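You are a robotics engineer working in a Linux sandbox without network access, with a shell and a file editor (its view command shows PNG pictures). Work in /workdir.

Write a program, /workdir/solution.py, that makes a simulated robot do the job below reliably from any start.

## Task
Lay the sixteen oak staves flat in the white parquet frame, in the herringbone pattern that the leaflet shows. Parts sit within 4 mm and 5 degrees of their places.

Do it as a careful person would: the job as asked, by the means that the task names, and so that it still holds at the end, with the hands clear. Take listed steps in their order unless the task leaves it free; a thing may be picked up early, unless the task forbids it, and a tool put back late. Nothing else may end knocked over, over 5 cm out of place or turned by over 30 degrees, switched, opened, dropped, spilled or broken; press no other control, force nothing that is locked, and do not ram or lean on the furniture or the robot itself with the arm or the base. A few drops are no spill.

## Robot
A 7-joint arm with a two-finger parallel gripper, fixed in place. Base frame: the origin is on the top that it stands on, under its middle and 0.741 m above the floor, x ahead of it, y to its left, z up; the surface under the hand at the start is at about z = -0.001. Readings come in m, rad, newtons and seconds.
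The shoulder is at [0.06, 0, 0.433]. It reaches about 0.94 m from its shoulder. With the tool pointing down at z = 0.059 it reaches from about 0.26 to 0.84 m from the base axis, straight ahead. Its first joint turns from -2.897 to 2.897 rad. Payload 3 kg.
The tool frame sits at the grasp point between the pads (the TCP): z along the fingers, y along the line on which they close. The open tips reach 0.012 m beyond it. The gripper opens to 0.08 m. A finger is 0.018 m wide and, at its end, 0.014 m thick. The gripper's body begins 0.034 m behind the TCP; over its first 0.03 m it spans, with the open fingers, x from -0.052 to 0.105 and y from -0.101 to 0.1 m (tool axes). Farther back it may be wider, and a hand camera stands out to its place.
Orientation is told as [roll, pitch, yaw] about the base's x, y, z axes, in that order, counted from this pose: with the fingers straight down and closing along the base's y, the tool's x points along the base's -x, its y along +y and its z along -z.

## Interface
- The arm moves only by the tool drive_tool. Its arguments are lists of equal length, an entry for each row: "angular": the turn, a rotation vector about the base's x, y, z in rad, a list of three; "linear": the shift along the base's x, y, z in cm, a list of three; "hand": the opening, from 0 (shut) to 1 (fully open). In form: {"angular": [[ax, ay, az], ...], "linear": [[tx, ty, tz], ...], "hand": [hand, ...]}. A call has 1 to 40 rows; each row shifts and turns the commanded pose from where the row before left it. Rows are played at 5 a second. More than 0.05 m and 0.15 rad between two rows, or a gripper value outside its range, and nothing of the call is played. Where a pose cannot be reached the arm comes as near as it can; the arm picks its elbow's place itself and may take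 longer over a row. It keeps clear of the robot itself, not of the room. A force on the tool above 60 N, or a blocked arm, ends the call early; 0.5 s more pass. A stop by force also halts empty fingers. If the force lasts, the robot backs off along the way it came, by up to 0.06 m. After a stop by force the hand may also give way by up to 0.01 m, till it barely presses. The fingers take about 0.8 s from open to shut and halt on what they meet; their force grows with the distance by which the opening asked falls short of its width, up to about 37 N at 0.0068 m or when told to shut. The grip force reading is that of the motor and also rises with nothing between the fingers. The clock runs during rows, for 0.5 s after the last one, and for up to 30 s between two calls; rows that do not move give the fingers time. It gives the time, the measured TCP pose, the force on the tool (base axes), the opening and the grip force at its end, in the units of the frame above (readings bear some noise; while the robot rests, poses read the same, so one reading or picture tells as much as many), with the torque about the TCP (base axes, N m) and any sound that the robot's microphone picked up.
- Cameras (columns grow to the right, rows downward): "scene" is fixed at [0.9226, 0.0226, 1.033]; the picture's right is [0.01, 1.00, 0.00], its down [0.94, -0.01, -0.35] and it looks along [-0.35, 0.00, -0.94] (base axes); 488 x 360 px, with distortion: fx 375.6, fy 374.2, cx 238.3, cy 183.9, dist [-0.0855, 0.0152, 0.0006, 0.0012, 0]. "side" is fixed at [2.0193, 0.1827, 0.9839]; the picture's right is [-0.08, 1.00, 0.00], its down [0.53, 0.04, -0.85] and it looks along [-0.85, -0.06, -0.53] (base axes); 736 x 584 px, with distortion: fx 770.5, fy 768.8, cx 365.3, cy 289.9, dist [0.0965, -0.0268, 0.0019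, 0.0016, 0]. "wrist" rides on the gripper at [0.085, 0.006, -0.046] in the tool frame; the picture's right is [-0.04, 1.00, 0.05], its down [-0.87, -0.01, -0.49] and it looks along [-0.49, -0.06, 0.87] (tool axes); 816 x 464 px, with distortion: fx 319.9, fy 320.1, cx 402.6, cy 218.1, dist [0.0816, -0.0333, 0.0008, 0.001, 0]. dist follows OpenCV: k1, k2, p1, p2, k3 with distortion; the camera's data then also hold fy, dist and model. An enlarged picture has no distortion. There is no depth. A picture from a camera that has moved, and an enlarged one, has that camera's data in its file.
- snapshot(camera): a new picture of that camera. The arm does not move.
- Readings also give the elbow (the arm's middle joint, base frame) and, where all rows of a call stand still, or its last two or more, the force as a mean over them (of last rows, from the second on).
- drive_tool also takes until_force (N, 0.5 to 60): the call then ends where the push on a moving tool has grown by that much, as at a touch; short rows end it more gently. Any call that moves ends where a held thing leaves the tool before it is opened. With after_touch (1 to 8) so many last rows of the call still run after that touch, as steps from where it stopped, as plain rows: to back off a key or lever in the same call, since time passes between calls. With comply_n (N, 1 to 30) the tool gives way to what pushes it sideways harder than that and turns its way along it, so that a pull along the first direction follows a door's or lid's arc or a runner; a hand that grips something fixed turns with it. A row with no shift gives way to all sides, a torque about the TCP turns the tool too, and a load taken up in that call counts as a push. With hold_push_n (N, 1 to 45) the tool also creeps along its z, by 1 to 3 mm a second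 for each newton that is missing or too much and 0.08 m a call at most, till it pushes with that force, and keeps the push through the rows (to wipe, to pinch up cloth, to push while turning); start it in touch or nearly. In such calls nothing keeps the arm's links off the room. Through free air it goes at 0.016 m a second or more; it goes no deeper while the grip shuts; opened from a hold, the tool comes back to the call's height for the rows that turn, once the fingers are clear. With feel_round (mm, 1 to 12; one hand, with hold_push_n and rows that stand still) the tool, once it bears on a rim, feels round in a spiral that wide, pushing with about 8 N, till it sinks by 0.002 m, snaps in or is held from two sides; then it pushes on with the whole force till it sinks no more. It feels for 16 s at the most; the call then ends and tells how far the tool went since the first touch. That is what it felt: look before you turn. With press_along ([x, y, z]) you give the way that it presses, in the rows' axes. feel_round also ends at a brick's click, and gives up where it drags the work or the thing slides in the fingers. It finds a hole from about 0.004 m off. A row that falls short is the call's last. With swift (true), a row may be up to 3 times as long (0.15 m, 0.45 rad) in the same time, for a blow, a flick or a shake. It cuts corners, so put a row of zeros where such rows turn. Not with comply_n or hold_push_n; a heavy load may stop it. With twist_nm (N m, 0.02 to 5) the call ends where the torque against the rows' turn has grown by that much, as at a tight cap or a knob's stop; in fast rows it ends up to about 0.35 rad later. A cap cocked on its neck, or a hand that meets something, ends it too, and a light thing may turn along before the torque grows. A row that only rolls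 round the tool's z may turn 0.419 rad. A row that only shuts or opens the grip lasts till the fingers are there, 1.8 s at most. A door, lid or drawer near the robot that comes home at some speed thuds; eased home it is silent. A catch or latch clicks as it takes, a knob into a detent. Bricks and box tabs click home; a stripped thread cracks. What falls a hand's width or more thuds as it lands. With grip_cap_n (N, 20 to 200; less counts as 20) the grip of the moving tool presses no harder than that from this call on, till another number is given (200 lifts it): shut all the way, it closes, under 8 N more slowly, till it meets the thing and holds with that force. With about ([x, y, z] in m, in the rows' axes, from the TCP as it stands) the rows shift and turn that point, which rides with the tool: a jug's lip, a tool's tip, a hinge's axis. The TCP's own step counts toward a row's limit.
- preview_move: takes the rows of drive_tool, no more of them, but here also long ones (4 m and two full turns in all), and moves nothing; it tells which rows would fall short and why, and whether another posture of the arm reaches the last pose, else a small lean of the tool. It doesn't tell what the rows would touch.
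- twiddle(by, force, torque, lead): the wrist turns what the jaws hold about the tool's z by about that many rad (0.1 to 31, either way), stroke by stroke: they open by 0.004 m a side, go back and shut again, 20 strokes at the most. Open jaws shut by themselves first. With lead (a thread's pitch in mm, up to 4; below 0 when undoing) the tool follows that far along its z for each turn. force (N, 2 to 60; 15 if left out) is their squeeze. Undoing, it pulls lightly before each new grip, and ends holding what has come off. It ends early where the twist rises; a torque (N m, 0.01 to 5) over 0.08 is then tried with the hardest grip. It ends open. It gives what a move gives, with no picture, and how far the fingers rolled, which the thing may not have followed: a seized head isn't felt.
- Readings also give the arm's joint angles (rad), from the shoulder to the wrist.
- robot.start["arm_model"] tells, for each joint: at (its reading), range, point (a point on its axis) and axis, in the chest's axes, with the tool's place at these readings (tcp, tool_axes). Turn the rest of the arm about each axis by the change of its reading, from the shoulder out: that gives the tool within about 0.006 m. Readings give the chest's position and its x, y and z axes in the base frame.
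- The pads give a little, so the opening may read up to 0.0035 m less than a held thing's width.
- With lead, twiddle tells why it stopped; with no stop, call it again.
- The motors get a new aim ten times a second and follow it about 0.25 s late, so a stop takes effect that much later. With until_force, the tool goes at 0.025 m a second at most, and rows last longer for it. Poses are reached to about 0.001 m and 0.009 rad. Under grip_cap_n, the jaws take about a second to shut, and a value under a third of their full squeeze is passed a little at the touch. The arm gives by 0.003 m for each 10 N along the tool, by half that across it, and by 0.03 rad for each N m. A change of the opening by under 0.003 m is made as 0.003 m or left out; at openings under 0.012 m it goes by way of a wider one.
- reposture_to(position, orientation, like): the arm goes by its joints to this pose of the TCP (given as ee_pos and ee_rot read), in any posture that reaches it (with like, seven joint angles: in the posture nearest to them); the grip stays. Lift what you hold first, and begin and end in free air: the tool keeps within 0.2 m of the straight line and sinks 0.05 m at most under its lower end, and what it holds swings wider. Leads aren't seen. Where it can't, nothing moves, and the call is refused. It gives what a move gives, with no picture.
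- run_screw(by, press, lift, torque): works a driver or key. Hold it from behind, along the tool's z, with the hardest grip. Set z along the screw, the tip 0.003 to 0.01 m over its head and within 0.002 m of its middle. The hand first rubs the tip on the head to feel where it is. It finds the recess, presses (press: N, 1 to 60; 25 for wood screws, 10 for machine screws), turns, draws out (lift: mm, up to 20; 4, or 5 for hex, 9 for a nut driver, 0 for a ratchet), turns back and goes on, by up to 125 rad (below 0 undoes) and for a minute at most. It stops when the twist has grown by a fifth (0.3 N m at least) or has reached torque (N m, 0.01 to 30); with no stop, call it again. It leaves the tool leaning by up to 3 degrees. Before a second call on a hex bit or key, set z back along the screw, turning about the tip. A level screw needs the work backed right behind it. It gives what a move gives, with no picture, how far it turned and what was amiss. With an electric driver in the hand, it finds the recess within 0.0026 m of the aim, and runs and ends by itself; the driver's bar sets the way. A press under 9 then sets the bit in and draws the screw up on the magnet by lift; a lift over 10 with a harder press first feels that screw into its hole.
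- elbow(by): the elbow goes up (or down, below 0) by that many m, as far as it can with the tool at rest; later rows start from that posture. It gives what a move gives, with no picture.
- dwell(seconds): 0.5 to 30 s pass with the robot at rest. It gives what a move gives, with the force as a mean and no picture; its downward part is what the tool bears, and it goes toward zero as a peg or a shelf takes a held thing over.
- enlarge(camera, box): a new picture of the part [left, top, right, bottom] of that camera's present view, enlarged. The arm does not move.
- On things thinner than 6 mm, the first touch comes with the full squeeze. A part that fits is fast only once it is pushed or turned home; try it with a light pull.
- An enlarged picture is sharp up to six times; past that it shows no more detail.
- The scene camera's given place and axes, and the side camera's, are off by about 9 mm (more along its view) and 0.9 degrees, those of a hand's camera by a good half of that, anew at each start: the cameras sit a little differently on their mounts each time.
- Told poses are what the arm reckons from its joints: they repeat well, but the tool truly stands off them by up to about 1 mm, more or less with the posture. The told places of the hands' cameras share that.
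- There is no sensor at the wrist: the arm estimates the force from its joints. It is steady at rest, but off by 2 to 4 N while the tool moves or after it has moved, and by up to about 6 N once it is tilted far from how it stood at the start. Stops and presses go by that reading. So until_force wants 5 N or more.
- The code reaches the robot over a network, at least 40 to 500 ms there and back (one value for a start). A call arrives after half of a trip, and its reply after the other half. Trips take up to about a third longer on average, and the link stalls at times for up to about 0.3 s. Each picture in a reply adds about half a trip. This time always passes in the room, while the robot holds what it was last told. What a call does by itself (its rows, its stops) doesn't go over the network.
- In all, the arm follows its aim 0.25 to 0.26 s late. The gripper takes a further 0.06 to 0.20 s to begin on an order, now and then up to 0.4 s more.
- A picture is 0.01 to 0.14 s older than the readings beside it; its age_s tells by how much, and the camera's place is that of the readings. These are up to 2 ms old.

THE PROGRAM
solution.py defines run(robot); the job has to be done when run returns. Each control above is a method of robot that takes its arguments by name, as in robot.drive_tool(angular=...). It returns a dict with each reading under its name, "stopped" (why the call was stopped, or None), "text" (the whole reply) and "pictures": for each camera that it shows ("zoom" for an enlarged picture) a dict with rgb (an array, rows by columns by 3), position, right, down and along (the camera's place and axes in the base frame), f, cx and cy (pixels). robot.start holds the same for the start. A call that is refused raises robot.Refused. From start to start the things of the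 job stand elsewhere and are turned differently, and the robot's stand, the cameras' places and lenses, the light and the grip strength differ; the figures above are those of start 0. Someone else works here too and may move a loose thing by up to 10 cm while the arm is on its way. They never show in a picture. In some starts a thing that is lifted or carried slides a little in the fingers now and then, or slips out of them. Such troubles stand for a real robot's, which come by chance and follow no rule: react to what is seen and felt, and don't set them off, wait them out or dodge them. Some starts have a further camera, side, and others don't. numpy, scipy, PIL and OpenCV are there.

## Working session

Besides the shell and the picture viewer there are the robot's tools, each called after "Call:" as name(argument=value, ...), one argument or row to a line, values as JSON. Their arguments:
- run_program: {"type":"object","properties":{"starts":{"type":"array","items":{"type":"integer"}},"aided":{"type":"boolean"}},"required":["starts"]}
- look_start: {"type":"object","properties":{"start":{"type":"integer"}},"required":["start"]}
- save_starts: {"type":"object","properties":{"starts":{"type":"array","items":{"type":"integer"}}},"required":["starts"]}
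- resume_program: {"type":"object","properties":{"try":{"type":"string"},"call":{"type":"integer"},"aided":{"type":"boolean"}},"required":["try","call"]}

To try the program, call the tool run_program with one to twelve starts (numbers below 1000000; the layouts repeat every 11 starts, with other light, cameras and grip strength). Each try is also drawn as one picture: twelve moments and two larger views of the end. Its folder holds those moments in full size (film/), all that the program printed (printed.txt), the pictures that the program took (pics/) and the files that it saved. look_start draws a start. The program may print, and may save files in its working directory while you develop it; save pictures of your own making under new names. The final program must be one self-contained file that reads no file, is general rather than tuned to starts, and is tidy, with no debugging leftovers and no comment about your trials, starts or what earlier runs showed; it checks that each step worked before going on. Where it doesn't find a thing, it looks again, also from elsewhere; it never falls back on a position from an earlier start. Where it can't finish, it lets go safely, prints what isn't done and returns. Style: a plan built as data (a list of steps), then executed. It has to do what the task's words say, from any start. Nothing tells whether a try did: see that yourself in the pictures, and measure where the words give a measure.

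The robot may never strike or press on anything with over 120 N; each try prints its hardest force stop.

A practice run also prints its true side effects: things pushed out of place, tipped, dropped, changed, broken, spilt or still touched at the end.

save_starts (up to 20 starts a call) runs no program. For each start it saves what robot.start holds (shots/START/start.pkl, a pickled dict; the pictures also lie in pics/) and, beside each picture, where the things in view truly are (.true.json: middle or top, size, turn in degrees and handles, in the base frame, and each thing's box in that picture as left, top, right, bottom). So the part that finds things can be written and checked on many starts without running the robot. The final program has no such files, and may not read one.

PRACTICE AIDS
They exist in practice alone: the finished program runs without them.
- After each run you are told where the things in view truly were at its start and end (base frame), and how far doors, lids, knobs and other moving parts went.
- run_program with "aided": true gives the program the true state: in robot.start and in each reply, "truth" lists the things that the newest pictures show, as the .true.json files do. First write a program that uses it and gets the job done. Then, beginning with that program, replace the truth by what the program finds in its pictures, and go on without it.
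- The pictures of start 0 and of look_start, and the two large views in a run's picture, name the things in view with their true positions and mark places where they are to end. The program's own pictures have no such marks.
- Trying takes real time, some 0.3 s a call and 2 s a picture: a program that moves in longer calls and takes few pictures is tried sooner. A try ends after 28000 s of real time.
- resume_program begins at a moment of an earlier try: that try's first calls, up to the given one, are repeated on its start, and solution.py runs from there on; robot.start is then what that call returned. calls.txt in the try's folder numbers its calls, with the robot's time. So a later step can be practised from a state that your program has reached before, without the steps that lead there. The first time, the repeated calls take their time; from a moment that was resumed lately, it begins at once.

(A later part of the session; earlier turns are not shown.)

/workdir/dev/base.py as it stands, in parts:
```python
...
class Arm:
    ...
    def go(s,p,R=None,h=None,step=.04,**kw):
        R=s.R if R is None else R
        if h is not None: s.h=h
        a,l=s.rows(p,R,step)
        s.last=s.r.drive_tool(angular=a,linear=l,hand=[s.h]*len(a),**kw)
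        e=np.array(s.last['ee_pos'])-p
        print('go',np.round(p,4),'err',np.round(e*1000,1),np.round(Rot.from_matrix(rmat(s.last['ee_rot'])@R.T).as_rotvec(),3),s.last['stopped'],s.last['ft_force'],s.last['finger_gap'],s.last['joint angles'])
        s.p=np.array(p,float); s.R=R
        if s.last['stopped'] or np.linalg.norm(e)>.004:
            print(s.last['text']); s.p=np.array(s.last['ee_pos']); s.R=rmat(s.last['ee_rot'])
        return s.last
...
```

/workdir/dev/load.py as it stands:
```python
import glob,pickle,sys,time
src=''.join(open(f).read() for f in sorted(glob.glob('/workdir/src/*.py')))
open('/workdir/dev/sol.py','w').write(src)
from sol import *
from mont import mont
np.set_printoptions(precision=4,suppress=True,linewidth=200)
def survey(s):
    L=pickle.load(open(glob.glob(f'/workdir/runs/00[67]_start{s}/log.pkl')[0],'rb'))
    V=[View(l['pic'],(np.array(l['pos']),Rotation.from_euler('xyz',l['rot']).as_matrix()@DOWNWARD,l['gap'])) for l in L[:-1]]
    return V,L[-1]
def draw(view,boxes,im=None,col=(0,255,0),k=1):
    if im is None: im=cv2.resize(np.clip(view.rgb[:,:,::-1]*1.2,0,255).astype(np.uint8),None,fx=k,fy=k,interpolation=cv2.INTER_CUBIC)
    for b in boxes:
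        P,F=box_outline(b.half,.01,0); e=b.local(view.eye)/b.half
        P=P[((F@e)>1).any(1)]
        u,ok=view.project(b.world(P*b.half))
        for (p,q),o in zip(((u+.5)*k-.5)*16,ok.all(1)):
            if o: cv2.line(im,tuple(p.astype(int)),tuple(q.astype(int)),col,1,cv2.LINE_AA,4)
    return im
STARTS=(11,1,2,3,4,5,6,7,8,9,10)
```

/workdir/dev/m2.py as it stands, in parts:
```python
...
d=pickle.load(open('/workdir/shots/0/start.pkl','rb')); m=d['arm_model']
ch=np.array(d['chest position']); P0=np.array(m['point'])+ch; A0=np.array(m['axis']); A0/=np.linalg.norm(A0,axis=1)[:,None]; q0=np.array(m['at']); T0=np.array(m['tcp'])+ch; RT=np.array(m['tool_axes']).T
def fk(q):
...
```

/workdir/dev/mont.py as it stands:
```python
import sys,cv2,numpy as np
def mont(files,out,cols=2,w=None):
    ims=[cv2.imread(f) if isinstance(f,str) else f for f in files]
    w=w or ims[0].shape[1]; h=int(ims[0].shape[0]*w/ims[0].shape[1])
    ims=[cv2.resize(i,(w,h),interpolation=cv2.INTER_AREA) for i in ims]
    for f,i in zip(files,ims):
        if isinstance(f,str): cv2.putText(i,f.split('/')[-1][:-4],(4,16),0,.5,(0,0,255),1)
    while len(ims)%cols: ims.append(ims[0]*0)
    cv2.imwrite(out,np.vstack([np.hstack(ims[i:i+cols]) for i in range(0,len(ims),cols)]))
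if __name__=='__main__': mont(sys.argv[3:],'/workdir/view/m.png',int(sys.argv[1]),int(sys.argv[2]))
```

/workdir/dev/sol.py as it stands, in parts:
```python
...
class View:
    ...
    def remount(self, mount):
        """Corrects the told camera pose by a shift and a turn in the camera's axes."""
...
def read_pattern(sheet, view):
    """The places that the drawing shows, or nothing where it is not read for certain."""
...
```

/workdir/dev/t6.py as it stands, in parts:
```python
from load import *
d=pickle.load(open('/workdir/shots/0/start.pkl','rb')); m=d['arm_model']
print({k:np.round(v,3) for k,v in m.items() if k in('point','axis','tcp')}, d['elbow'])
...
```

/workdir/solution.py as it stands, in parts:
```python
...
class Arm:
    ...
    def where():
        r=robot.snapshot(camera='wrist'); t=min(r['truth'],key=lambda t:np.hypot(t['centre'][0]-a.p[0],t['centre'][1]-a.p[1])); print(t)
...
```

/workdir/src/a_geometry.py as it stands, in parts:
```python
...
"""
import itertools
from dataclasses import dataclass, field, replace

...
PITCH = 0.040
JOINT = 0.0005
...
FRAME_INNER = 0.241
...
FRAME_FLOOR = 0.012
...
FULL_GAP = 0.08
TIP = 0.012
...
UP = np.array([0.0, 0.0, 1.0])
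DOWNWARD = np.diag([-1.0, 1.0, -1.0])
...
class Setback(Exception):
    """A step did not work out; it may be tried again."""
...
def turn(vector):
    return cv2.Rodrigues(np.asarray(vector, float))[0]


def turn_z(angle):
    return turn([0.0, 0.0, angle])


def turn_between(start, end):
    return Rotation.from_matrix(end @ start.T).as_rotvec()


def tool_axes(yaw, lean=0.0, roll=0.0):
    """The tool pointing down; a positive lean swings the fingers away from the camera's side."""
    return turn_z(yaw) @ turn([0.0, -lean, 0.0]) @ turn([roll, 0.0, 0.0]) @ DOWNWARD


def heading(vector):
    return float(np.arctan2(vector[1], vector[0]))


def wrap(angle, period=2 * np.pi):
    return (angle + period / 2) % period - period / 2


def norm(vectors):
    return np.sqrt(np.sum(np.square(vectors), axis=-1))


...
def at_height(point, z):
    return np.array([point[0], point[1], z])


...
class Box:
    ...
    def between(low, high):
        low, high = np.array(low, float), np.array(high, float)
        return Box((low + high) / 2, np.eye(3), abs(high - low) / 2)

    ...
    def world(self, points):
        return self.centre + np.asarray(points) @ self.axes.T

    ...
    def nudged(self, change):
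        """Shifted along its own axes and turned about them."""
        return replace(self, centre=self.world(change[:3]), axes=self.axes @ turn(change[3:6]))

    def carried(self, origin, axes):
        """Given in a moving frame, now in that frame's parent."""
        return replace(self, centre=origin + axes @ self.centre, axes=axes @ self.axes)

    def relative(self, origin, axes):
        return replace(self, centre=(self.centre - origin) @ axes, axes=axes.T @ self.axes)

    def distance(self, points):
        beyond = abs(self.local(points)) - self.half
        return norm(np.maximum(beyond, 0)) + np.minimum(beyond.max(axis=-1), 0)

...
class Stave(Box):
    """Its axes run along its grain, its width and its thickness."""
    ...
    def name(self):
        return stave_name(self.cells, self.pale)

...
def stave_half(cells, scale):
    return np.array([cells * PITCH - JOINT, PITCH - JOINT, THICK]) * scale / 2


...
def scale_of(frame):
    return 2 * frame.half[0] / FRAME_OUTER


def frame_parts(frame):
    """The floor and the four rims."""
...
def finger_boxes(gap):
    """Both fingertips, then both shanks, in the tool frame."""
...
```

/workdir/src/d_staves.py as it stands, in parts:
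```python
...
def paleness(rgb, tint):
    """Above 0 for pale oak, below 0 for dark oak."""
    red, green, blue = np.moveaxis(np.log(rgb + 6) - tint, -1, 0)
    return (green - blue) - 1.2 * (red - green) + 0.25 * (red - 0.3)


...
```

View /workdir/view/m.png

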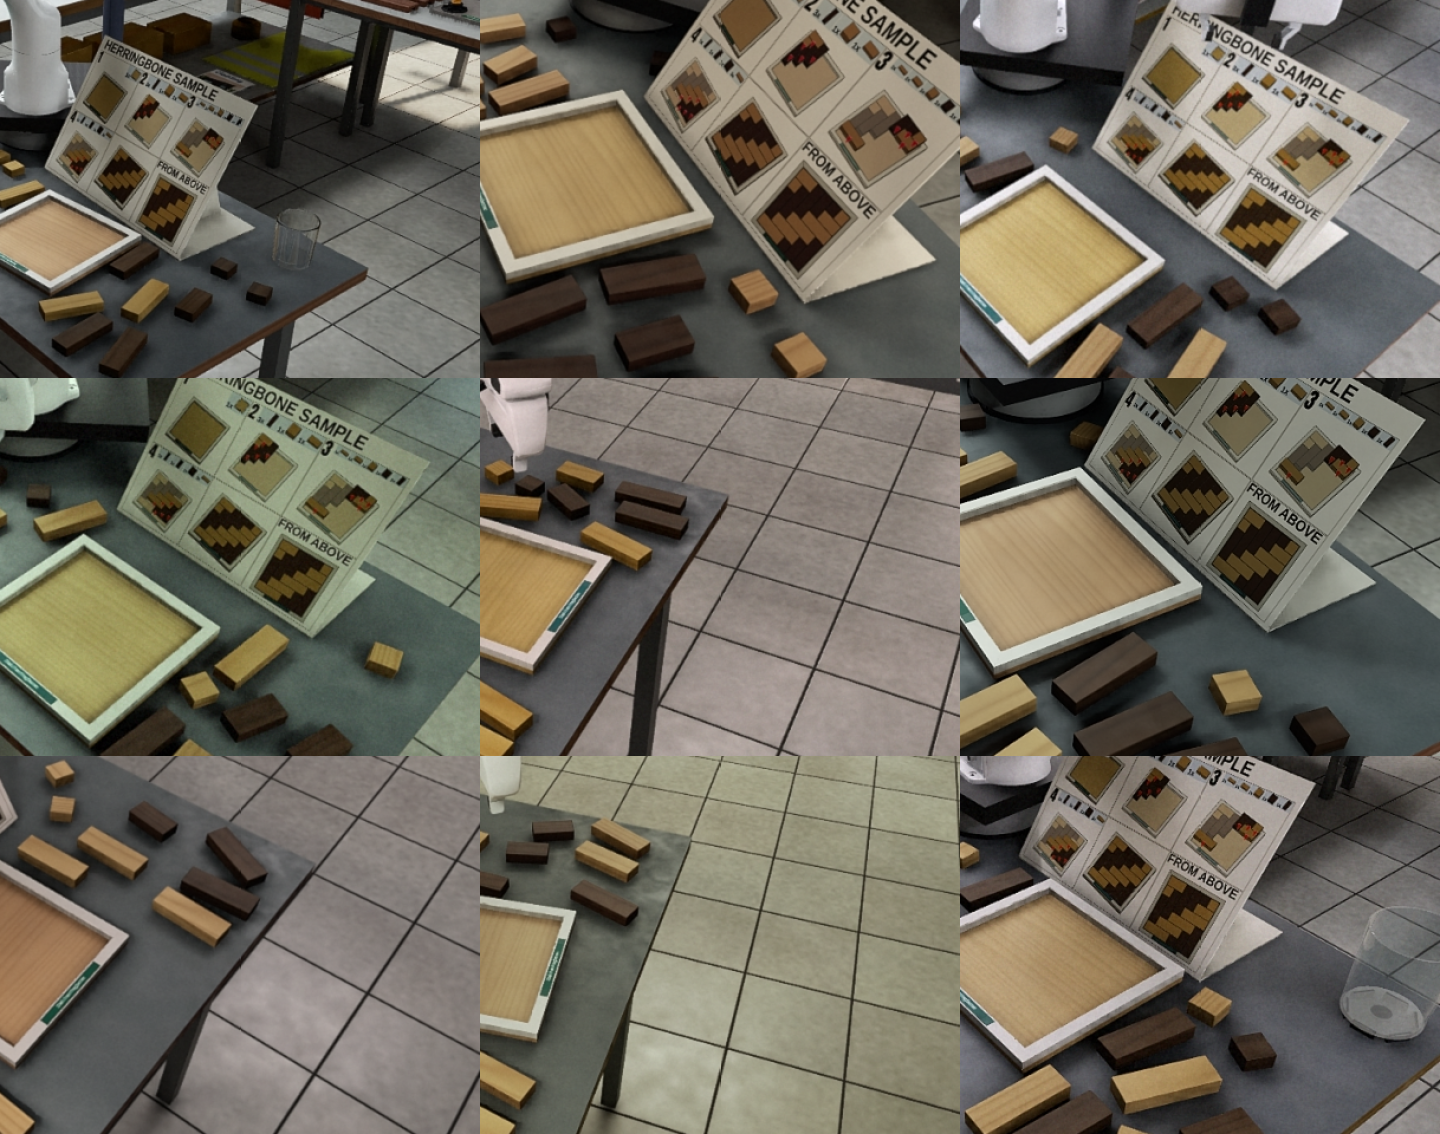

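```bash
cd /workdir && sed -i 's/+ 0.25 \* (red - 0.3)/+ 0.25 * (red - 0.18)/' src/d_staves.py && cat > src/e_arm.py <<'EOF'
# ---------------------------------------------------------------- the arm

SHOULDER = np.array([0.06, 0.0, 0.433])
STAND = [Box.between([-0.2, -0.132, 0.058], [0.15, 0.22, 0.102]),
         Box.between([-0.19, 0.13, 0.1], [-0.11, 0.21, 1.2])]
FOOT_RADIUS = 0.128
COLUMN_RADIUS = 0.1
HAND_BODY = np.vstack([Box.between(low, high).skin(0.014) for low, high in (
    ([-0.02, -0.101, -0.07], [0.02, 0.101, -0.034]),
    ([-0.031, -0.101, -0.108], [0.031, 0.101, -0.07]),
    ([-0.052, -0.017, -0.076], [-0.028, 0.017, -0.04]),
    ([0.03, -0.008, -0.095], [0.08, 0.008, -0.07]),
    ([0.072, -0.018, -0.085], [0.112, 0.018, -0.043]))])
TOUCH_FORCE = 6


@dataclass(eq=False)
class Pose:
    position: np.ndarray
    axes: np.ndarray

    def __iter__(self):
        return iter((self.position, self.axes))

    @property
    def azimuth(self):
        return heading(self.position - 0.2 * self.axes[:, 2] - SHOULDER)

    @property
    def angles(self):
        """Yaw, as the wrist can hold it at this place, lean and roll."""
        roll, pitch, yaw = Rotation.from_matrix(self.axes @ DOWNWARD).as_euler("xyz")
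        middle = self.azimuth + np.pi / 4
        return np.array([middle + wrap(yaw - middle), -pitch, roll])

    def shifted(self, by):
        return Pose(self.position + by, self.axes)


def pose_for(held, target):
    """The tool's pose that brings a box, given in the tool frame, to the target."""
    axes = target.axes @ held.axes.T
    return Pose(target.centre - axes @ held.centre, axes)


def straight(start, end, step=0.03, swing=0.12):
    """Evenly spaced poses after the start, up to the end."""
    first, last = start.angles, end.angles
    rows = int(max(norm(end.position - start.position) / step, norm(last - first) / swing)) + 1
    return [Pose(start.position + part * (end.position - start.position), tool_axes(*(first + part * (last - first))))
            for part in np.arange(1, rows + 1) / rows]


@functools.lru_cache(maxsize=None)
def finger_skin(gap_mm):
    return np.vstack([box.skin(spacing)
                      for box, spacing in zip(finger_boxes(gap_mm / 1000), (0.005, 0.005, 0.011, 0.011))])


def room_round(points, obstacles):
    middle = points.mean(axis=0)
    span = norm(points - middle).max() + 0.03
    return min([box.distance(points).min() for box in obstacles if norm(box.centre - middle) < span + norm(box.half)],
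               default=0.03)


def finger_room(pose, gap, obstacles):
    return room_round(pose.position + finger_skin(round(gap * 1000)) @ pose.axes.T, obstacles)


def hand_room(pose, gap, obstacles, held=None):
    """The least distance of the hand, and of what it holds, from the obstacles."""
    body = pose.position + HAND_BODY @ pose.axes.T
    column = np.where(body[:, 2] > 0.1, norm((body - SHOULDER)[:, :2]) - COLUMN_RADIUS, 1).min()
    room = min(finger_room(pose, gap, obstacles), room_round(body, obstacles) - 0.003, column)
    return room if held is None else min(room, room_round(held.carried(*pose).skin(0.025), obstacles))


class Chain:
    """The arm's joints, from the model that the robot tells."""

    def __init__(self, start):
        model, chest = start["arm_model"], np.array(start["chest position"])
        self.home = np.array(model["at"])
        self.points = np.array(model["point"]) + chest
        self.directions = np.array(model["axis"]) / norm(np.array(model["axis"]))[:, None]
        self.tool = Pose(np.array(model["tcp"]) + chest, np.array(model["tool_axes"]).T)
        self.low, self.high = (np.array(model["range"]) + [0.04, -0.04]).T
        self.low[3] = 0.82  # keeps the elbow short of its full stretch

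    def bend(self, joints):
        """The tool's pose, and the joints' places and directions."""
        origin, axes, points, directions = np.zeros(3), np.eye(3), [], []
        for point, direction, angle in zip(self.points, self.directions, joints - self.home):
            points.append(origin + axes @ point)
            directions.append(axes @ direction)
            axes = axes @ turn(direction * angle)
            origin = points[-1] - axes @ point
        return Pose(origin + axes @ self.tool.position, axes @ self.tool.axes), np.array(points), np.array(directions)

    def follow(self, joints, pose, elbow_up=False):
        """The joints after the least motion to the pose, or None where it is out of reach."""
        for _ in range(16):
            tool, points, directions = self.bend(joints)
            miss = np.append(pose.position - tool.position, turn_between(tool.axes, pose.axes))
            if norm(miss) < 0.0008:
                return joints if (joints > self.low).all() and (joints < self.high).all() else None
            slopes = np.hstack([np.cross(directions, tool.position - points), directions]).T
            slopes[:, 2] *= not elbow_up
            step = slopes.T @ np.linalg.solve(slopes @ slopes.T + 1e-5 * np.eye(6), miss)
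            joints = joints + step / max(1, abs(step).max() / 0.5)
        return None

    def posture(self, pose):
        out = np.clip((norm((pose.position - SHOULDER)[:2]) - 0.25) / 0.5, 0, 1)
        seed = [pose.azimuth, 0.3 + 0.7 * out, 0, 2.7 - 1.3 * out, 0, 0.5, pose.azimuth - pose.angles[0]]
        return self.follow(np.array(seed), pose, elbow_up=True)

    def link_room(self, joints, obstacles):
        """The least distance of forearm and wrist from the obstacles."""
        tool, points, directions = self.bend(joints)
        balls = [(points[3] + part * (points[5] - points[3]), 0.075) for part in np.linspace(0, 1, 8)]
        balls += [(points[5] + side * 0.075 * directions[5] - back * directions[4], 0.055)
                  for side in (-1, 1) for back in (0, 0.08)]
        balls += [(tool.position - back * tool.axes[:, 2], 0.05) for back in (0.13, 0.17, 0.21, 0.25)]
        balls += [(tool.position + tool.axes @ [-0.048, side * 0.048, -0.132], 0.026) for side in (-1, 1)]
        centres, radii = (np.array(part) for part in zip(*balls))
        return min([(box.distance(centres) - radii).min() for box in obstacles if box.top > 0.11], default=1.0)


class Arm:
    """Moves the tool and keeps the latest readings."""

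    def __init__(self, robot):
        self.robot = robot
        self.chain = Chain(robot.start)
        self.reading = robot.start
        self.opening = min(self.gap, FULL_GAP)

    @property
    def pose(self):
        axes = Rotation.from_euler("xyz", self.reading["ee_rot"]).as_matrix() @ DOWNWARD
        return Pose(np.array(self.reading["ee_pos"]), axes)

    @property
    def gap(self):
        return self.reading["finger_gap"]

    @property
    def joints(self):
        return np.array(self.reading["joint angles"])

    def drive(self, poses, **options):
        """Goes through the poses, a row each; tells why it was stopped, if it was."""
        for first in range(0, len(poses), 40):
            way = [self.pose, *poses[first:first + 40]]
            self.reading = self.robot.drive_tool(
                angular=[turn_between(a.axes, b.axes).tolist() for a, b in zip(way, way[1:])],
                linear=[(100 * (b.position - a.position)).tolist() for a, b in zip(way, way[1:])],
                hand=[float(self.opening / FULL_GAP)] * (len(way) - 1), **options)
            if self.reading["stopped"]:
                break
        return self.reading["stopped"]

    def move(self, pose, step=0.02, **options):
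        return self.drive(straight(self.pose, pose, step), **options)

    def touch(self, pose):
        """Goes gently towards the pose; tells whether it met something."""
        return bool(self.move(pose, 0.003, until_force=TOUCH_FORCE))

    def rise(self, by):
        return self.move(self.pose.shifted(by * UP), 0.012)

    def open_to(self, opening):
        opening = float(np.clip(opening, 0, FULL_GAP))
        if abs(opening - self.opening) > 0.0005:
            self.opening = opening
            self.drive([self.pose] * 3)

    def fits(self, pose, gap, obstacles, margin=0.001):
        """Whether the arm can hold the pose clear of the obstacles."""
        if hand_room(pose, gap, obstacles) < margin:
            return False
        joints = self.chain.posture(pose)
        return joints is not None and self.chain.link_room(joints, obstacles) > 0

    def passable(self, poses, obstacles, held, margin):
        joints = self.joints
        for pose in poses:
            joints = self.chain.follow(joints, pose)
            if joints is None or self.chain.link_room(joints, obstacles) < -0.005:
                return False
            if hand_room(pose, self.gap, obstacles, held) < margin:
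                return False
        return True

    def route(self, goal, obstacles, clearings, held):
        """The lowest free way to the goal: straight, or with the turn made over a clearing."""
        start = self.pose
        margin = min(0.007, *(hand_room(end, self.gap, obstacles, held) for end in (start, goal))) - 0.002
        lowest = max(start.position[2], goal.position[2])
        for height in lowest + np.array([0, 0.02, 0.05, 0.1, 0.18, 0.28]):
            first, last = (Pose(at_height(end.position, height), end.axes) for end in (start, goal))
            detours = [[Pose(at_height(point, height), end.axes) for end in (start, goal)] for point in clearings]
            for detour in ([], [Pose(last.position, first.axes)], [Pose(first.position, last.axes)], *detours):
                way = [start, first, *detour, last, goal]
                poses = [pose for a, b in zip(way, way[1:]) for pose in straight(a, b)]
                if self.passable(poses, obstacles, held, margin):
                    return poses
        return None

    def travel(self, goal, obstacles, clearings, held=None):
        poses = self.route(goal, obstacles, clearings, held)
        if poses is None:
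            self.raise_elbow()
            poses = self.route(goal, obstacles, clearings, held)
        if poses is None:
            raise Setback("there is no free way for the arm")
        if self.drive(poses) or norm(self.pose.position - goal.position) > 0.005:
            raise Setback("the arm was stopped on its way")

    def raise_elbow(self):
        """Undoes the sideways drift of the elbow, with the tool in free air."""
        upright = self.chain.posture(self.pose)
        if upright is not None and abs(upright - self.joints).max() > 0.12:
            with contextlib.suppress(self.robot.Refused):
                self.reading = self.robot.reposture_to(
                    position=self.reading["ee_pos"], orientation=self.reading["ee_rot"], like=upright.tolist())


EOF
cat > src/f_bench.py <<'EOF'
# ---------------------------------------------------------------- what is known of the bench

GRIP_DEPTH = 0.008
HOVER = 0.04
ENTRY_GAP = 0.0025
HALF_TURN = [0, 0, 0, 0, 0, np.pi]


def laying_order(places):
    """From the back left corner to the front right one, in the leaflet's stages of five, five and six."""
    def ahead_of(first, second):
        apart = (second.middle - first.middle) * [1, -1]
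        beside = abs(apart) < (first.span + second.span) / 2
        return (beside[1] and apart[0] > 0) or (beside[0] and apart[1] > 0)

    ranked, order = sorted(places, key=lambda place: place.middle @ [1, -1]), []
    for stage in (ranked[:5], ranked[5:10], ranked[10:]):
        while stage:
            order.append(next(place for place in stage if not any(ahead_of(other, place) for other in stage)))
            stage.remove(order[-1])
    return order


@dataclass(eq=False)
class Bench:
    """Laid staves are kept in the frame's axes, all else in the base frame."""
    frame: Box = None
    sheet: Box = None
    tint: np.ndarray = None
    outline: np.ndarray = None
    places: list = field(default_factory=list)
    loose: list = field(default_factory=list)
    clutter: list = field(default_factory=list)
    laid: dict = field(default_factory=dict)

    @property
    def scale(self):
        return scale_of(self.frame)

    def spot(self, x, y, height=0.0):
        return at_height(self.frame.world([x, y, 0]), self.frame.bottom + height)

    def on_frame(self, box):
        return box.carried(self.frame.centre, self.frame.axes)

    def in_frame(self, box):
        return box.relative(self.frame.centre, self.frame.axes)

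    def staves(self, but=None):
        laid = [self.on_frame(stave) for place, stave in self.laid.items() if place is not but]
        return laid + [stave for stave in self.loose if stave is not but]

    def leaflet_parts(self):
        """The sheet and its prop; till it is found, all the room where it may stand."""
        if self.sheet is None:
            return [self.on_frame(Box.between([-0.3, 0.17, 0], [0.32, 0.45, 0.26]))]
        wide, high, _ = self.sheet.half
        parts = Box.between([-wide, -high, -0.016], [wide, high, 0]), Box.between([-wide, -high, -0.11], [wide, 0, 0])
        return [part.carried(self.sheet.centre, self.sheet.axes) for part in parts]

    def covers(self, but=None):
        return [*STAND, self.sheet, *frame_parts(self.frame)[1:], *self.staves(but)]

    def obstacles(self, but=None):
        if self.frame is None:
            return [*STAND, Box.between([-1, -1, -1], [1, 1, 0.27])]
        table = Box.between([-1, -1, -1], [1, 1, self.frame.bottom])
        return [*self.staves(but), *frame_parts(self.frame), *self.leaflet_parts(), *STAND, *self.clutter, table]

    def clearings(self):
        return [] if self.frame is None else [self.spot(x, -0.05) for x in (0, -0.12, 0.15)]

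    def on_table(self, point):
        """Whether the point lies within what the kit covered at first, and so surely on the table."""
        return cv2.pointPolygonTest(self.outline, (float(point[0]), float(point[1])), True) > 0.012

    def ideal(self, place):
        half = stave_half(place.cells, self.scale)
        height = FRAME_FLOOR * self.scale - self.frame.half[2] + half[2]
        return Stave(np.append(place.middle * PITCH * self.scale, height), turn_z(0 if place.across else np.pi / 2),
                     half, place.cells, place.pale)

    def leeway(self, place):
        """How far the stave's middle can go from its ideal place, down and up each of the frame's axes."""
        ideal = self.ideal(place)
        reach = (abs(ideal.axes) @ ideal.half)[:2]
        limits = np.outer([1, 1], [-1, 1]) * FRAME_INNER * self.scale / 2
        for (other, stave), axis in itertools.product(self.laid.items(), (0, 1)):
            apart = other.middle - place.middle
            if other is not place and abs(apart[1 - axis]) < (other.span + place.span)[1 - axis] / 2:
                skin = stave.skin(0.01)
                facing = skin[abs(skin[:, 1 - axis] - ideal.centre[1 - axis]) < reach[1 - axis], axis]
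                if apart[axis] < 0:
                    limits[axis, 0] = facing.max(initial=limits[axis, 0])
                else:
                    limits[axis, 1] = facing.min(initial=limits[axis, 1])
        return limits + np.outer(reach, [1, -1]) - ideal.centre[:2, None]

    def slot(self, place):
        """Where to lower the stave, and where to slide it so that the staves still to come have room."""
        entry, home = np.zeros(3), np.zeros(3)
        for axis, (low, high) in enumerate(self.leeway(place)):
            waiting = {np.sign((other.middle - place.middle)[axis]) for other in self.places
                       if other is not place and other not in self.laid
                       and abs(other.middle - place.middle)[1 - axis] < (other.span + place.span)[1 - axis] / 2}
            gap = min(ENTRY_GAP, (high - low) / 2)
            entry[axis] = np.clip(0, low + gap, high - gap)
            home[axis] = np.clip(0, low + min(gap, JOINT), high - min(gap, JOINT))
            if len(waiting) == 1:
                home[axis] = np.clip(low - 0.0006 if waiting == {1} else high + 0.0006, -0.003, 0.003)
        ideal = self.ideal(place)
        return [self.on_frame(replace(ideal, centre=ideal.centre + shift)) for shift in (entry, home)]


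# ---------------------------------------------------------------- choosing grips and drags

@dataclass(eq=False)
class Grip:
    stave: Stave
    pose: Pose
    opening: float
    cost: float


@dataclass(eq=False)
class Drag:
    """The shut fingertips press on a stave's top at `start` and take it along to `end`."""
    stave: Stave
    moved: Stave
    start: Pose
    end: Pose


def best_grip(arm, stave, obstacles, yaw, margin=0.0012):
    """The easiest grip across the top of the stave's sides, near the given yaw if there is a choice."""
    options = []
    spare = stave.half[0] - 0.014
    for flip, along, play in itertools.product((0, np.pi), np.arange(-5, 6) * 0.008, (0.008, 0.005, 0.003, 0.002)):
        if abs(along) <= spare:
            pose = Pose(stave.world([along, 0, stave.half[2] + TIP - GRIP_DEPTH]), stave.axes @ tool_axes(flip))
            cost = (along / 0.024) ** 2 + (0.002 / play) ** 2 + 0.05 * abs(pose.angles[0] - yaw)
            options.append(Grip(stave, pose, 2 * (stave.half[1] + play), cost))
    for grip in sorted(options, key=lambda option: option.cost):
        play = grip.opening / 2 - stave.half[1]
        if finger_room(grip.pose, grip.opening, obstacles) > max(margin, 0.6 * play) and all(
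                arm.fits(grip.pose.shifted(height * UP), grip.opening, obstacles, margin) for height in (0, HOVER)):
            return grip
    return None


def best_drag(arm, stave, moved, obstacles):
    """The most upright way to press on the stave that stays clear all along its way."""
    way = (moved.centre - stave.centre) / max(norm(moved.centre - stave.centre), 1e-6)
    aside, swing = np.cross(UP, way), wrap(moved.yaw - stave.yaw)
    tips = np.vstack([box.corners() for box in finger_boxes(0)[:2]])
    ahead = heading(stave.centre - SHOULDER)
    options = itertools.product(np.radians(np.arange(-105, 200, 15)), (0, -0.25, 0.2, 0.4, -0.5, -0.75, -1.0),
                                (0, -0.2, 0.2), (0, -0.008, 0.008))
    for yaw, lean, roll, offset in sorted(options, key=lambda o: np.abs(o) @ [0.02, 1, 2, 60]):
        axes = tool_axes(ahead + yaw, lean, roll)
        corners = tips @ axes.T
        contact = corners[corners[:, 2] < corners[:, 2].min() + 0.0005].mean(axis=0)
        start = Pose(stave.world([0, 0, stave.half[2]]) + offset * aside + 0.002 * way - contact, axes)
        end = Pose(moved.centre + turn_z(swing) @ (start.position - stave.centre), turn_z(swing) @ axes)
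        if hand_room(start, 0, obstacles) > 0.001 and abs(end.angles[0] - start.angles[0]) < 2 and all(
                arm.fits(pose.shifted(height * UP), 0, obstacles)
                for pose in (start, *straight(start, end, 0.025, 0.3)) for height in (-0.002, 0.012)):
            return Drag(stave, moved, start, end)
    return None


def slides_freely(bench, stave, moved, obstacles):
    start, end = stave.skin(0.012), moved.skin(0.012)
    low = [box for box in obstacles if box.top > stave.bottom + 0.004]

    def room(points):
        return min(room_round(points, low), norm(points[:, :2]).min() - FOOT_RADIUS)

    least = min(room(start) - 0.001, 0.003)
    return bench.on_table(moved.centre) and all(room(start + part * (end - start)) > least
                                                for part in (1, 0.5, 0.25, 0.75, 0.1))


def freeing_drag(arm, bench, stave, yaw):
    """The shortest drag, of the stave or of a neighbour, after which the stave can be gripped."""
    movers = [stave]
    if best_grip(arm, stave, [box for box in bench.obstacles() if box not in bench.loose], yaw):
        movers += [other for other in bench.loose if other is not stave and room_round(stave.skin(0.01), [other]) < 0.025]
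    options = itertools.product(movers, (0.015, 0.03, 0.045, 0.06, 0.08, 0.1, 0.125, 0.15, 0.18),
                                (0, -0.4, 0.4, -0.8, 0.8), np.radians(np.arange(0, 360, 22.5)))
    refusals = 0
    for mover, length, swing, bearing in sorted(options, key=lambda option: option[1] + 0.06 * abs(option[2])):
        moved = replace(mover, centre=mover.centre + length * turn_z(mover.yaw + bearing)[:, 0],
                        axes=turn_z(swing) @ mover.axes)
        others = bench.obstacles(but=mover)
        if not slides_freely(bench, mover, moved, others):
            continue
        short = replace(moved, centre=moved.centre + (mover.centre - moved.centre) * 0.008 / length)
        freed, round_it = (short, others) if mover is stave else (stave, [short, *(b for b in others if b is not stave)])
        grip = best_grip(arm, freed, round_it, yaw, margin=0.003)
        if grip and grip.cost < 1:
            drag = best_drag(arm, mover, moved, others)
            refusals += 1
            if drag or refusals > 5:
                return drag
    return None


EOF
python3 - <<'EOF'
p='/workdir/src/a_geometry.py'; s=open(p).read()
s=s.replace("import itertools\n","import contextlib\nimport functools\nimport itertools\n")
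open(p,'w').write(s)
EOF
cat > dev/t7.py <<'EOF'
from load import *
cal=pickle.load(open('cal.pkl','rb')); sheets=pickle.load(open('sheets.pkl','rb')); ST=pickle.load(open('staves.pkl','rb'))
class R: pass
V,T=survey(2); [v.remount(cal[2][0]) for v in V]; places=laying_order(read_pattern(sheets[2],V[7]))
print([(p.column,p.row) for p in places])
for s in map(int,sys.argv[1:]):
    r=R(); r.start=pickle.load(open(f'/workdir/shots/{s}/start.pkl','rb')); arm=Arm(r)
    b=Bench(cal[s][1],sheets[s],places=places,loose=list(ST[s]))
    b.outline=cv2.convexHull(np.vstack([x.corners()[:,:2] for x in (b.frame,*b.loose)]).astype(np.float32))
    line=f'{s}: '
    for p in places:
        t=time.time()
        e,h=b.slot(p); C=[x for x in b.loose if (x.cells,x.pale)==(p.cells,p.pale)]
        G=[g for g in (best_grip(arm,x,b.obstacles(x),h.yaw) for x in C) if g]
        if G: g=min(G,key=lambda g:g.cost); st=g.stave; line+=f'{g.cost:.1f} '
        else:
            st=C[0]; d=freeing_drag(arm,b,st,h.yaw)
            line+=f'[{st.name[:-6]} {st.centre[:2].round(2)} '+(f'{d.stave is st} {(d.moved.centre-d.stave.centre)[:2].round(2)} sw{wrap(d.moved.yaw-d.stave.yaw):.1f} {d.start.angles.round(1)}' if d else 'NONE')+f' {time.time()-t:.0f}s] '
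        if not best_grip(arm,h.nudged([0,0,.009,0,0,0]),b.obstacles(),h.yaw): line+=f'(no place {p.column},{p.row}) '
        b.loose.remove(st); b.laid[p]=b.ideal(p)
    print(line,flush=True)
EOF
cd dev; timeout 550 python3 t7.py 11 1 2 3 4 10 > /tmp/o1 2>&1 & timeout 550 python3 t7.py 6 7 8 9 5 > /tmp/o2 2>&1; wait; cat /tmp/o1 /tmp/o2
```

```text
[(0, 5), (0, 4), (0, 1), (1, 2), (2, 3), (3, 4), (4, 5), (5, 5), (4, 4), (0, 0), (3, 3), (2, 2), (1, 1), (3, 0), (4, 0), (5, 0)]
11: 0.1 [square pale [ 0.22 -0.04] True [ 0.07 -0.07] sw0.0 [-0.2 -0.8  0. ] 3s] (no place 0,4) 0.1 0.1 (no place 1,2) 0.6 (no place 2,3) 0.1 (no place 3,4) [square dark [0.58 0.4 ] True [ 0.04 -0.07] sw0.0 [2.5 0.4 0. ] 2s] (no place 4,5) [square pale [ 0.17 -0.08] NONE 2s] (no place 5,5) 0.5 (no place 4,4) 0.1 0.1 (no place 3,3) 0.1 (no place 2,2) 0.2 (no place 1,1) [square dark [0.66 0.46] True [ 0.01 -0.03] sw0.0 [1.4 0.2 0. ] 0s] (no place 3,0) 0.1 (no place 4,0) [long dark [0.84 0.21] True [-0.04  0.  ] sw0.0 [0.3 0.4 0. ] 21s] (no place 5,0) 
1: 0.1 0.1 (no place 0,4) 0.1 0.1 (no place 1,2) 0.1 (no place 2,3) 0.1 (no place 3,4) [square dark [ 0.17 -0.05] NONE 9s] (no place 4,5) [square pale [0.53 0.42] True [ 0.01 -0.04] sw0.0 [ 0.2 -0.   0. ] 1s] [short pale [ 0.22 -0.14] True [ 0.02 -0.02] sw0.0 [1.9 0.2 0. ] 1s] (no place 4,4) 0.1 0.1 (no place 3,3) 0.2 (no place 2,2) 0.1 (no place 1,1) [square dark [0.17 0.14] NONE 3s] (no place 3,0) 0.1 (no place 4,0) [long dark [0.82 0.34] True [-0.08  0.  ] sw0.0 [ 3.3 -0.5  0. ] 45s] (no place 5,0) 
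2: 0.1 [square pale [0.24 0.13] True [0.04 0.  ] sw0.0 [2.4 0.2 0. ] 1s] (no place 0,4) 0.1 0.1 (no place 1,2) 0.1 (no place 2,3) [short dark [0.82 0.33] NONE 19s] (no place 3,4) 0.1 (no place 4,5) [square pale [ 0.2  -0.11] True [ 0.14 -0.11] sw0.8 [2.4 0.4 0. ] 2s] 0.2 (no place 4,4) 0.1 0.2 (no place 3,3) 0.1 (no place 2,2) 2.1 (no place 1,1) 0.1 (no place 3,0) 0.1 (no place 4,0) [long dark [0.74 0.43] True [-0.06 -0.02] sw0.0 [0.6 0.4 0. ] 23s] (no place 5,0) 
3: 0.1 0.2 (no place 0,4) 0.2 0.1 (no place 1,2) 0.4 (no place 2,3) 0.1 (no place 3,4) [square dark [0.22 0.03] True [ 0.09 -0.09] sw0.0 [3.1 0.4 0. ] 3s] (no place 4,5) [square pale [0.55 0.54] True [ 0.02 -0.06] sw0.0 [2.7 0.2 0. ] 1s] 0.6 (no place 4,4) 0.1 0.1 (no place 3,3) 0.1 (no place 2,2) 1.9 (no place 1,1) [square dark [ 0.17 -0.05] True [ 0.09 -0.12] sw0.0 [-0.5 -1.   0. ] 3s] (no place 3,0) [short dark [0.71 0.42] True [-0.03  0.01] sw0.0 [0.6 0.2 0. ] 3s] (no place 4,0) [long dark [0.81 0.32] True [-0.06 -0.02] sw0.0 [ 0.4  0.4 -0. ] 24s] (no place 5,0) 
4: 0.3 0.1 (no place 0,4) 0.1 0.1 (no place 1,2) [long dark [0.83 0.2 ] True [-0.03  0.  ] sw0.0 [0.3 0.2 0. ] 3s] (no place 2,3) 0.1 (no place 3,4) [square dark [0.66 0.36] True [0.   0.01] sw0.0 [ 0.5 -0.   0. ] 0s] (no place 4,5) [square pale [0.18 0.  ] True [ 0.14 -0.06] sw0.0 [ 0.3 -1.   0. ] 4s] [short pale [0.76 0.37] True [-0.05  0.03] sw0.0 [0.5 0.2 0. ] 9s] (no place 4,4) 0.1 0.2 (no place 3,3) 0.5 (no place 2,2) 0.1 (no place 1,1) [square dark [0.27 0.08] True [ 0.03 -0.03] sw0.0 [2.2 0.2 0. ] 1s] (no place 3,0) 0.1 (no place 4,0) [long dark [0.85 0.26] True [-0.08 -0.  ] sw0.0 [ 3.5 -0.5  0. ] 47s] (no place 5,0) 
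10: 1.1 (no place 0,5) 0.1 (no place 0,4) 0.1 0.1 (no place 1,2) 0.1 (no place 2,3) 0.1 (no place 3,4) [square dark [0.55 0.41] True [ 0.02 -0.04] sw0.0 [2.5 0.2 0. ] 1s] (no place 4,5) [square pale [ 0.21 -0.03] NONE 2s] (no place 5,5) 1.2 (no place 4,4) 0.1 0.1 (no place 3,3) 0.1 (no place 2,2) 0.1 (no place 1,1) [square dark [0.19 0.03] True [ 0.12 -0.  ] sw-0.4 [-0.1 -1.   0.2] 5s] (no place 3,0) 0.1 (no place 4,0) [long dark [0.82 0.29] True [-0.06  0.02] sw0.0 [0.4 0.4 0. ] 27s] (no place 5,0) 
[(0, 5), (0, 4), (0, 1), (1, 2), (2, 3), (3, 4), (4, 5), (5, 5), (4, 4), (0, 0), (3, 3), (2, 2), (1, 1), (3, 0), (4, 0), (5, 0)]
6: 0.1 0.1 (no place 0,4) 0.1 0.3 (no place 1,2) 0.5 (no place 2,3) 0.1 (no place 3,4) [square dark [0.21 0.02] True [ 0.1  -0.07] sw0.0 [-0.7 -0.8 -0. ] 4s] (no place 4,5) 0.2 0.1 (no place 4,4) 0.1 0.1 (no place 3,3) 0.1 (no place 2,2) 0.1 (no place 1,1) [square dark [ 0.17 -0.08] True [ 0.08 -0.1 ] sw0.0 [-0.6 -1.   0. ] 2s] (no place 3,0) 0.1 (no place 4,0) [long dark [0.85 0.27] True [-0.08  0.  ] sw0.0 [ 3.2 -0.5  0. ] 47s] (no place 5,0) 
7: 0.1 0.5 (no place 0,4) 0.1 0.1 (no place 1,2) 0.1 (no place 2,3) 0.1 (no place 3,4) 0.1 (no place 4,5) [square pale [0.21 0.11] NONE 2s] [short pale [ 0.28 -0.01] True [ 0.02 -0.02] sw0.0 [-1.9  0.2  0. ] 3s] (no place 4,4) 0.1 0.1 (no place 3,3) 0.1 (no place 2,2) [long pale [0.79 0.4 ] True [-0.07 -0.03] sw0.0 [ 3.4 -0.5  0. ] 42s] (no place 1,1) [square dark [ 0.19 -0.06] True [ 0.1  -0.08] sw0.0 [-0.4 -1.   0. ] 3s] (no place 3,0) 0.2 (no place 4,0) 0.4 (no place 5,0) 
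8: 0.1 (no place 0,5) [square pale [ 0.11 -0.15] True [-0.08 -0.1 ] sw0.0 [-1.2 -0.8 -0. ] 2s] (no place 0,4) 0.1 0.1 (no place 1,2) 0.3 (no place 2,3) 0.1 (no place 3,4) 0.1 (no place 4,5) [square pale [ 0.63 -0.13] True [0.01 0.  ] sw0.0 [-0.2 -0.   0. ] 0s] (no place 5,5) 0.1 (no place 4,4) 0.1 0.1 (no place 3,3) 1.9 (no place 2,2) [long pale [ 0.59 -0.43] True [-0.01  0.01] sw0.0 [-0.7 -0.   0. ] 0s] (no place 1,1) 0.2 (no place 3,0) 0.1 (no place 4,0) 0.1 (no place 5,0) 
9: 0.1 [square pale [ 0.24 -0.07] True [ 0.06 -0.05] sw0.0 [2.8 0.4 0. ] 3s] (no place 0,4) 0.1 0.1 (no place 1,2) 0.3 (no place 2,3) 0.1 (no place 3,4) [square dark [0.59 0.48] True [ 0.03 -0.03] sw0.0 [2.6 0.2 0. ] 1s] (no place 4,5) [square pale [0.18 0.02] True [ 0.14 -0.11] sw0.0 [-0.6 -1.  -0.2] 3s] 0.2 (no place 4,4) 0.1 0.1 (no place 3,3) 0.1 (no place 2,2) [long pale [0.83 0.28] True [-0.06 -0.02] sw0.0 [0.4 0.4 0. ] 27s] (no place 1,1) [square dark [0.58 0.39] True [ 0.01 -0.04] sw0.0 [ 1.9 -0.   0. ] 1s] (no place 3,0) [short dark [0.72 0.41] True [-0.03  0.01] sw0.0 [ 0.6  0.2 -0. ] 2s] (no place 4,0) 2.8 (no place 5,0) 
5: 0.1 0.1 (no place 0,4) 0.1 0.1 (no place 1,2) 0.2 (no place 2,3) 0.1 (no place 3,4) 0.1 (no place 4,5) [square pale [ 0.19 -0.  ] NONE 2s] 0.5 (no place 4,4) 0.1 0.1 (no place 3,3) 0.1 (no place 2,2) 0.1 (no place 1,1) [square dark [ 0.06 -0.15] True [ 0.03 -0.12] sw0.0 [-1.6 -1.   0. ] 2s] (no place 3,0) 0.1 (no place 4,0) [long dark [ 0.77 -0.35] True [-0.03  0.01] sw0.0 [-0.5  0.2  0. ] 5s] (no place 5,0) 
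```

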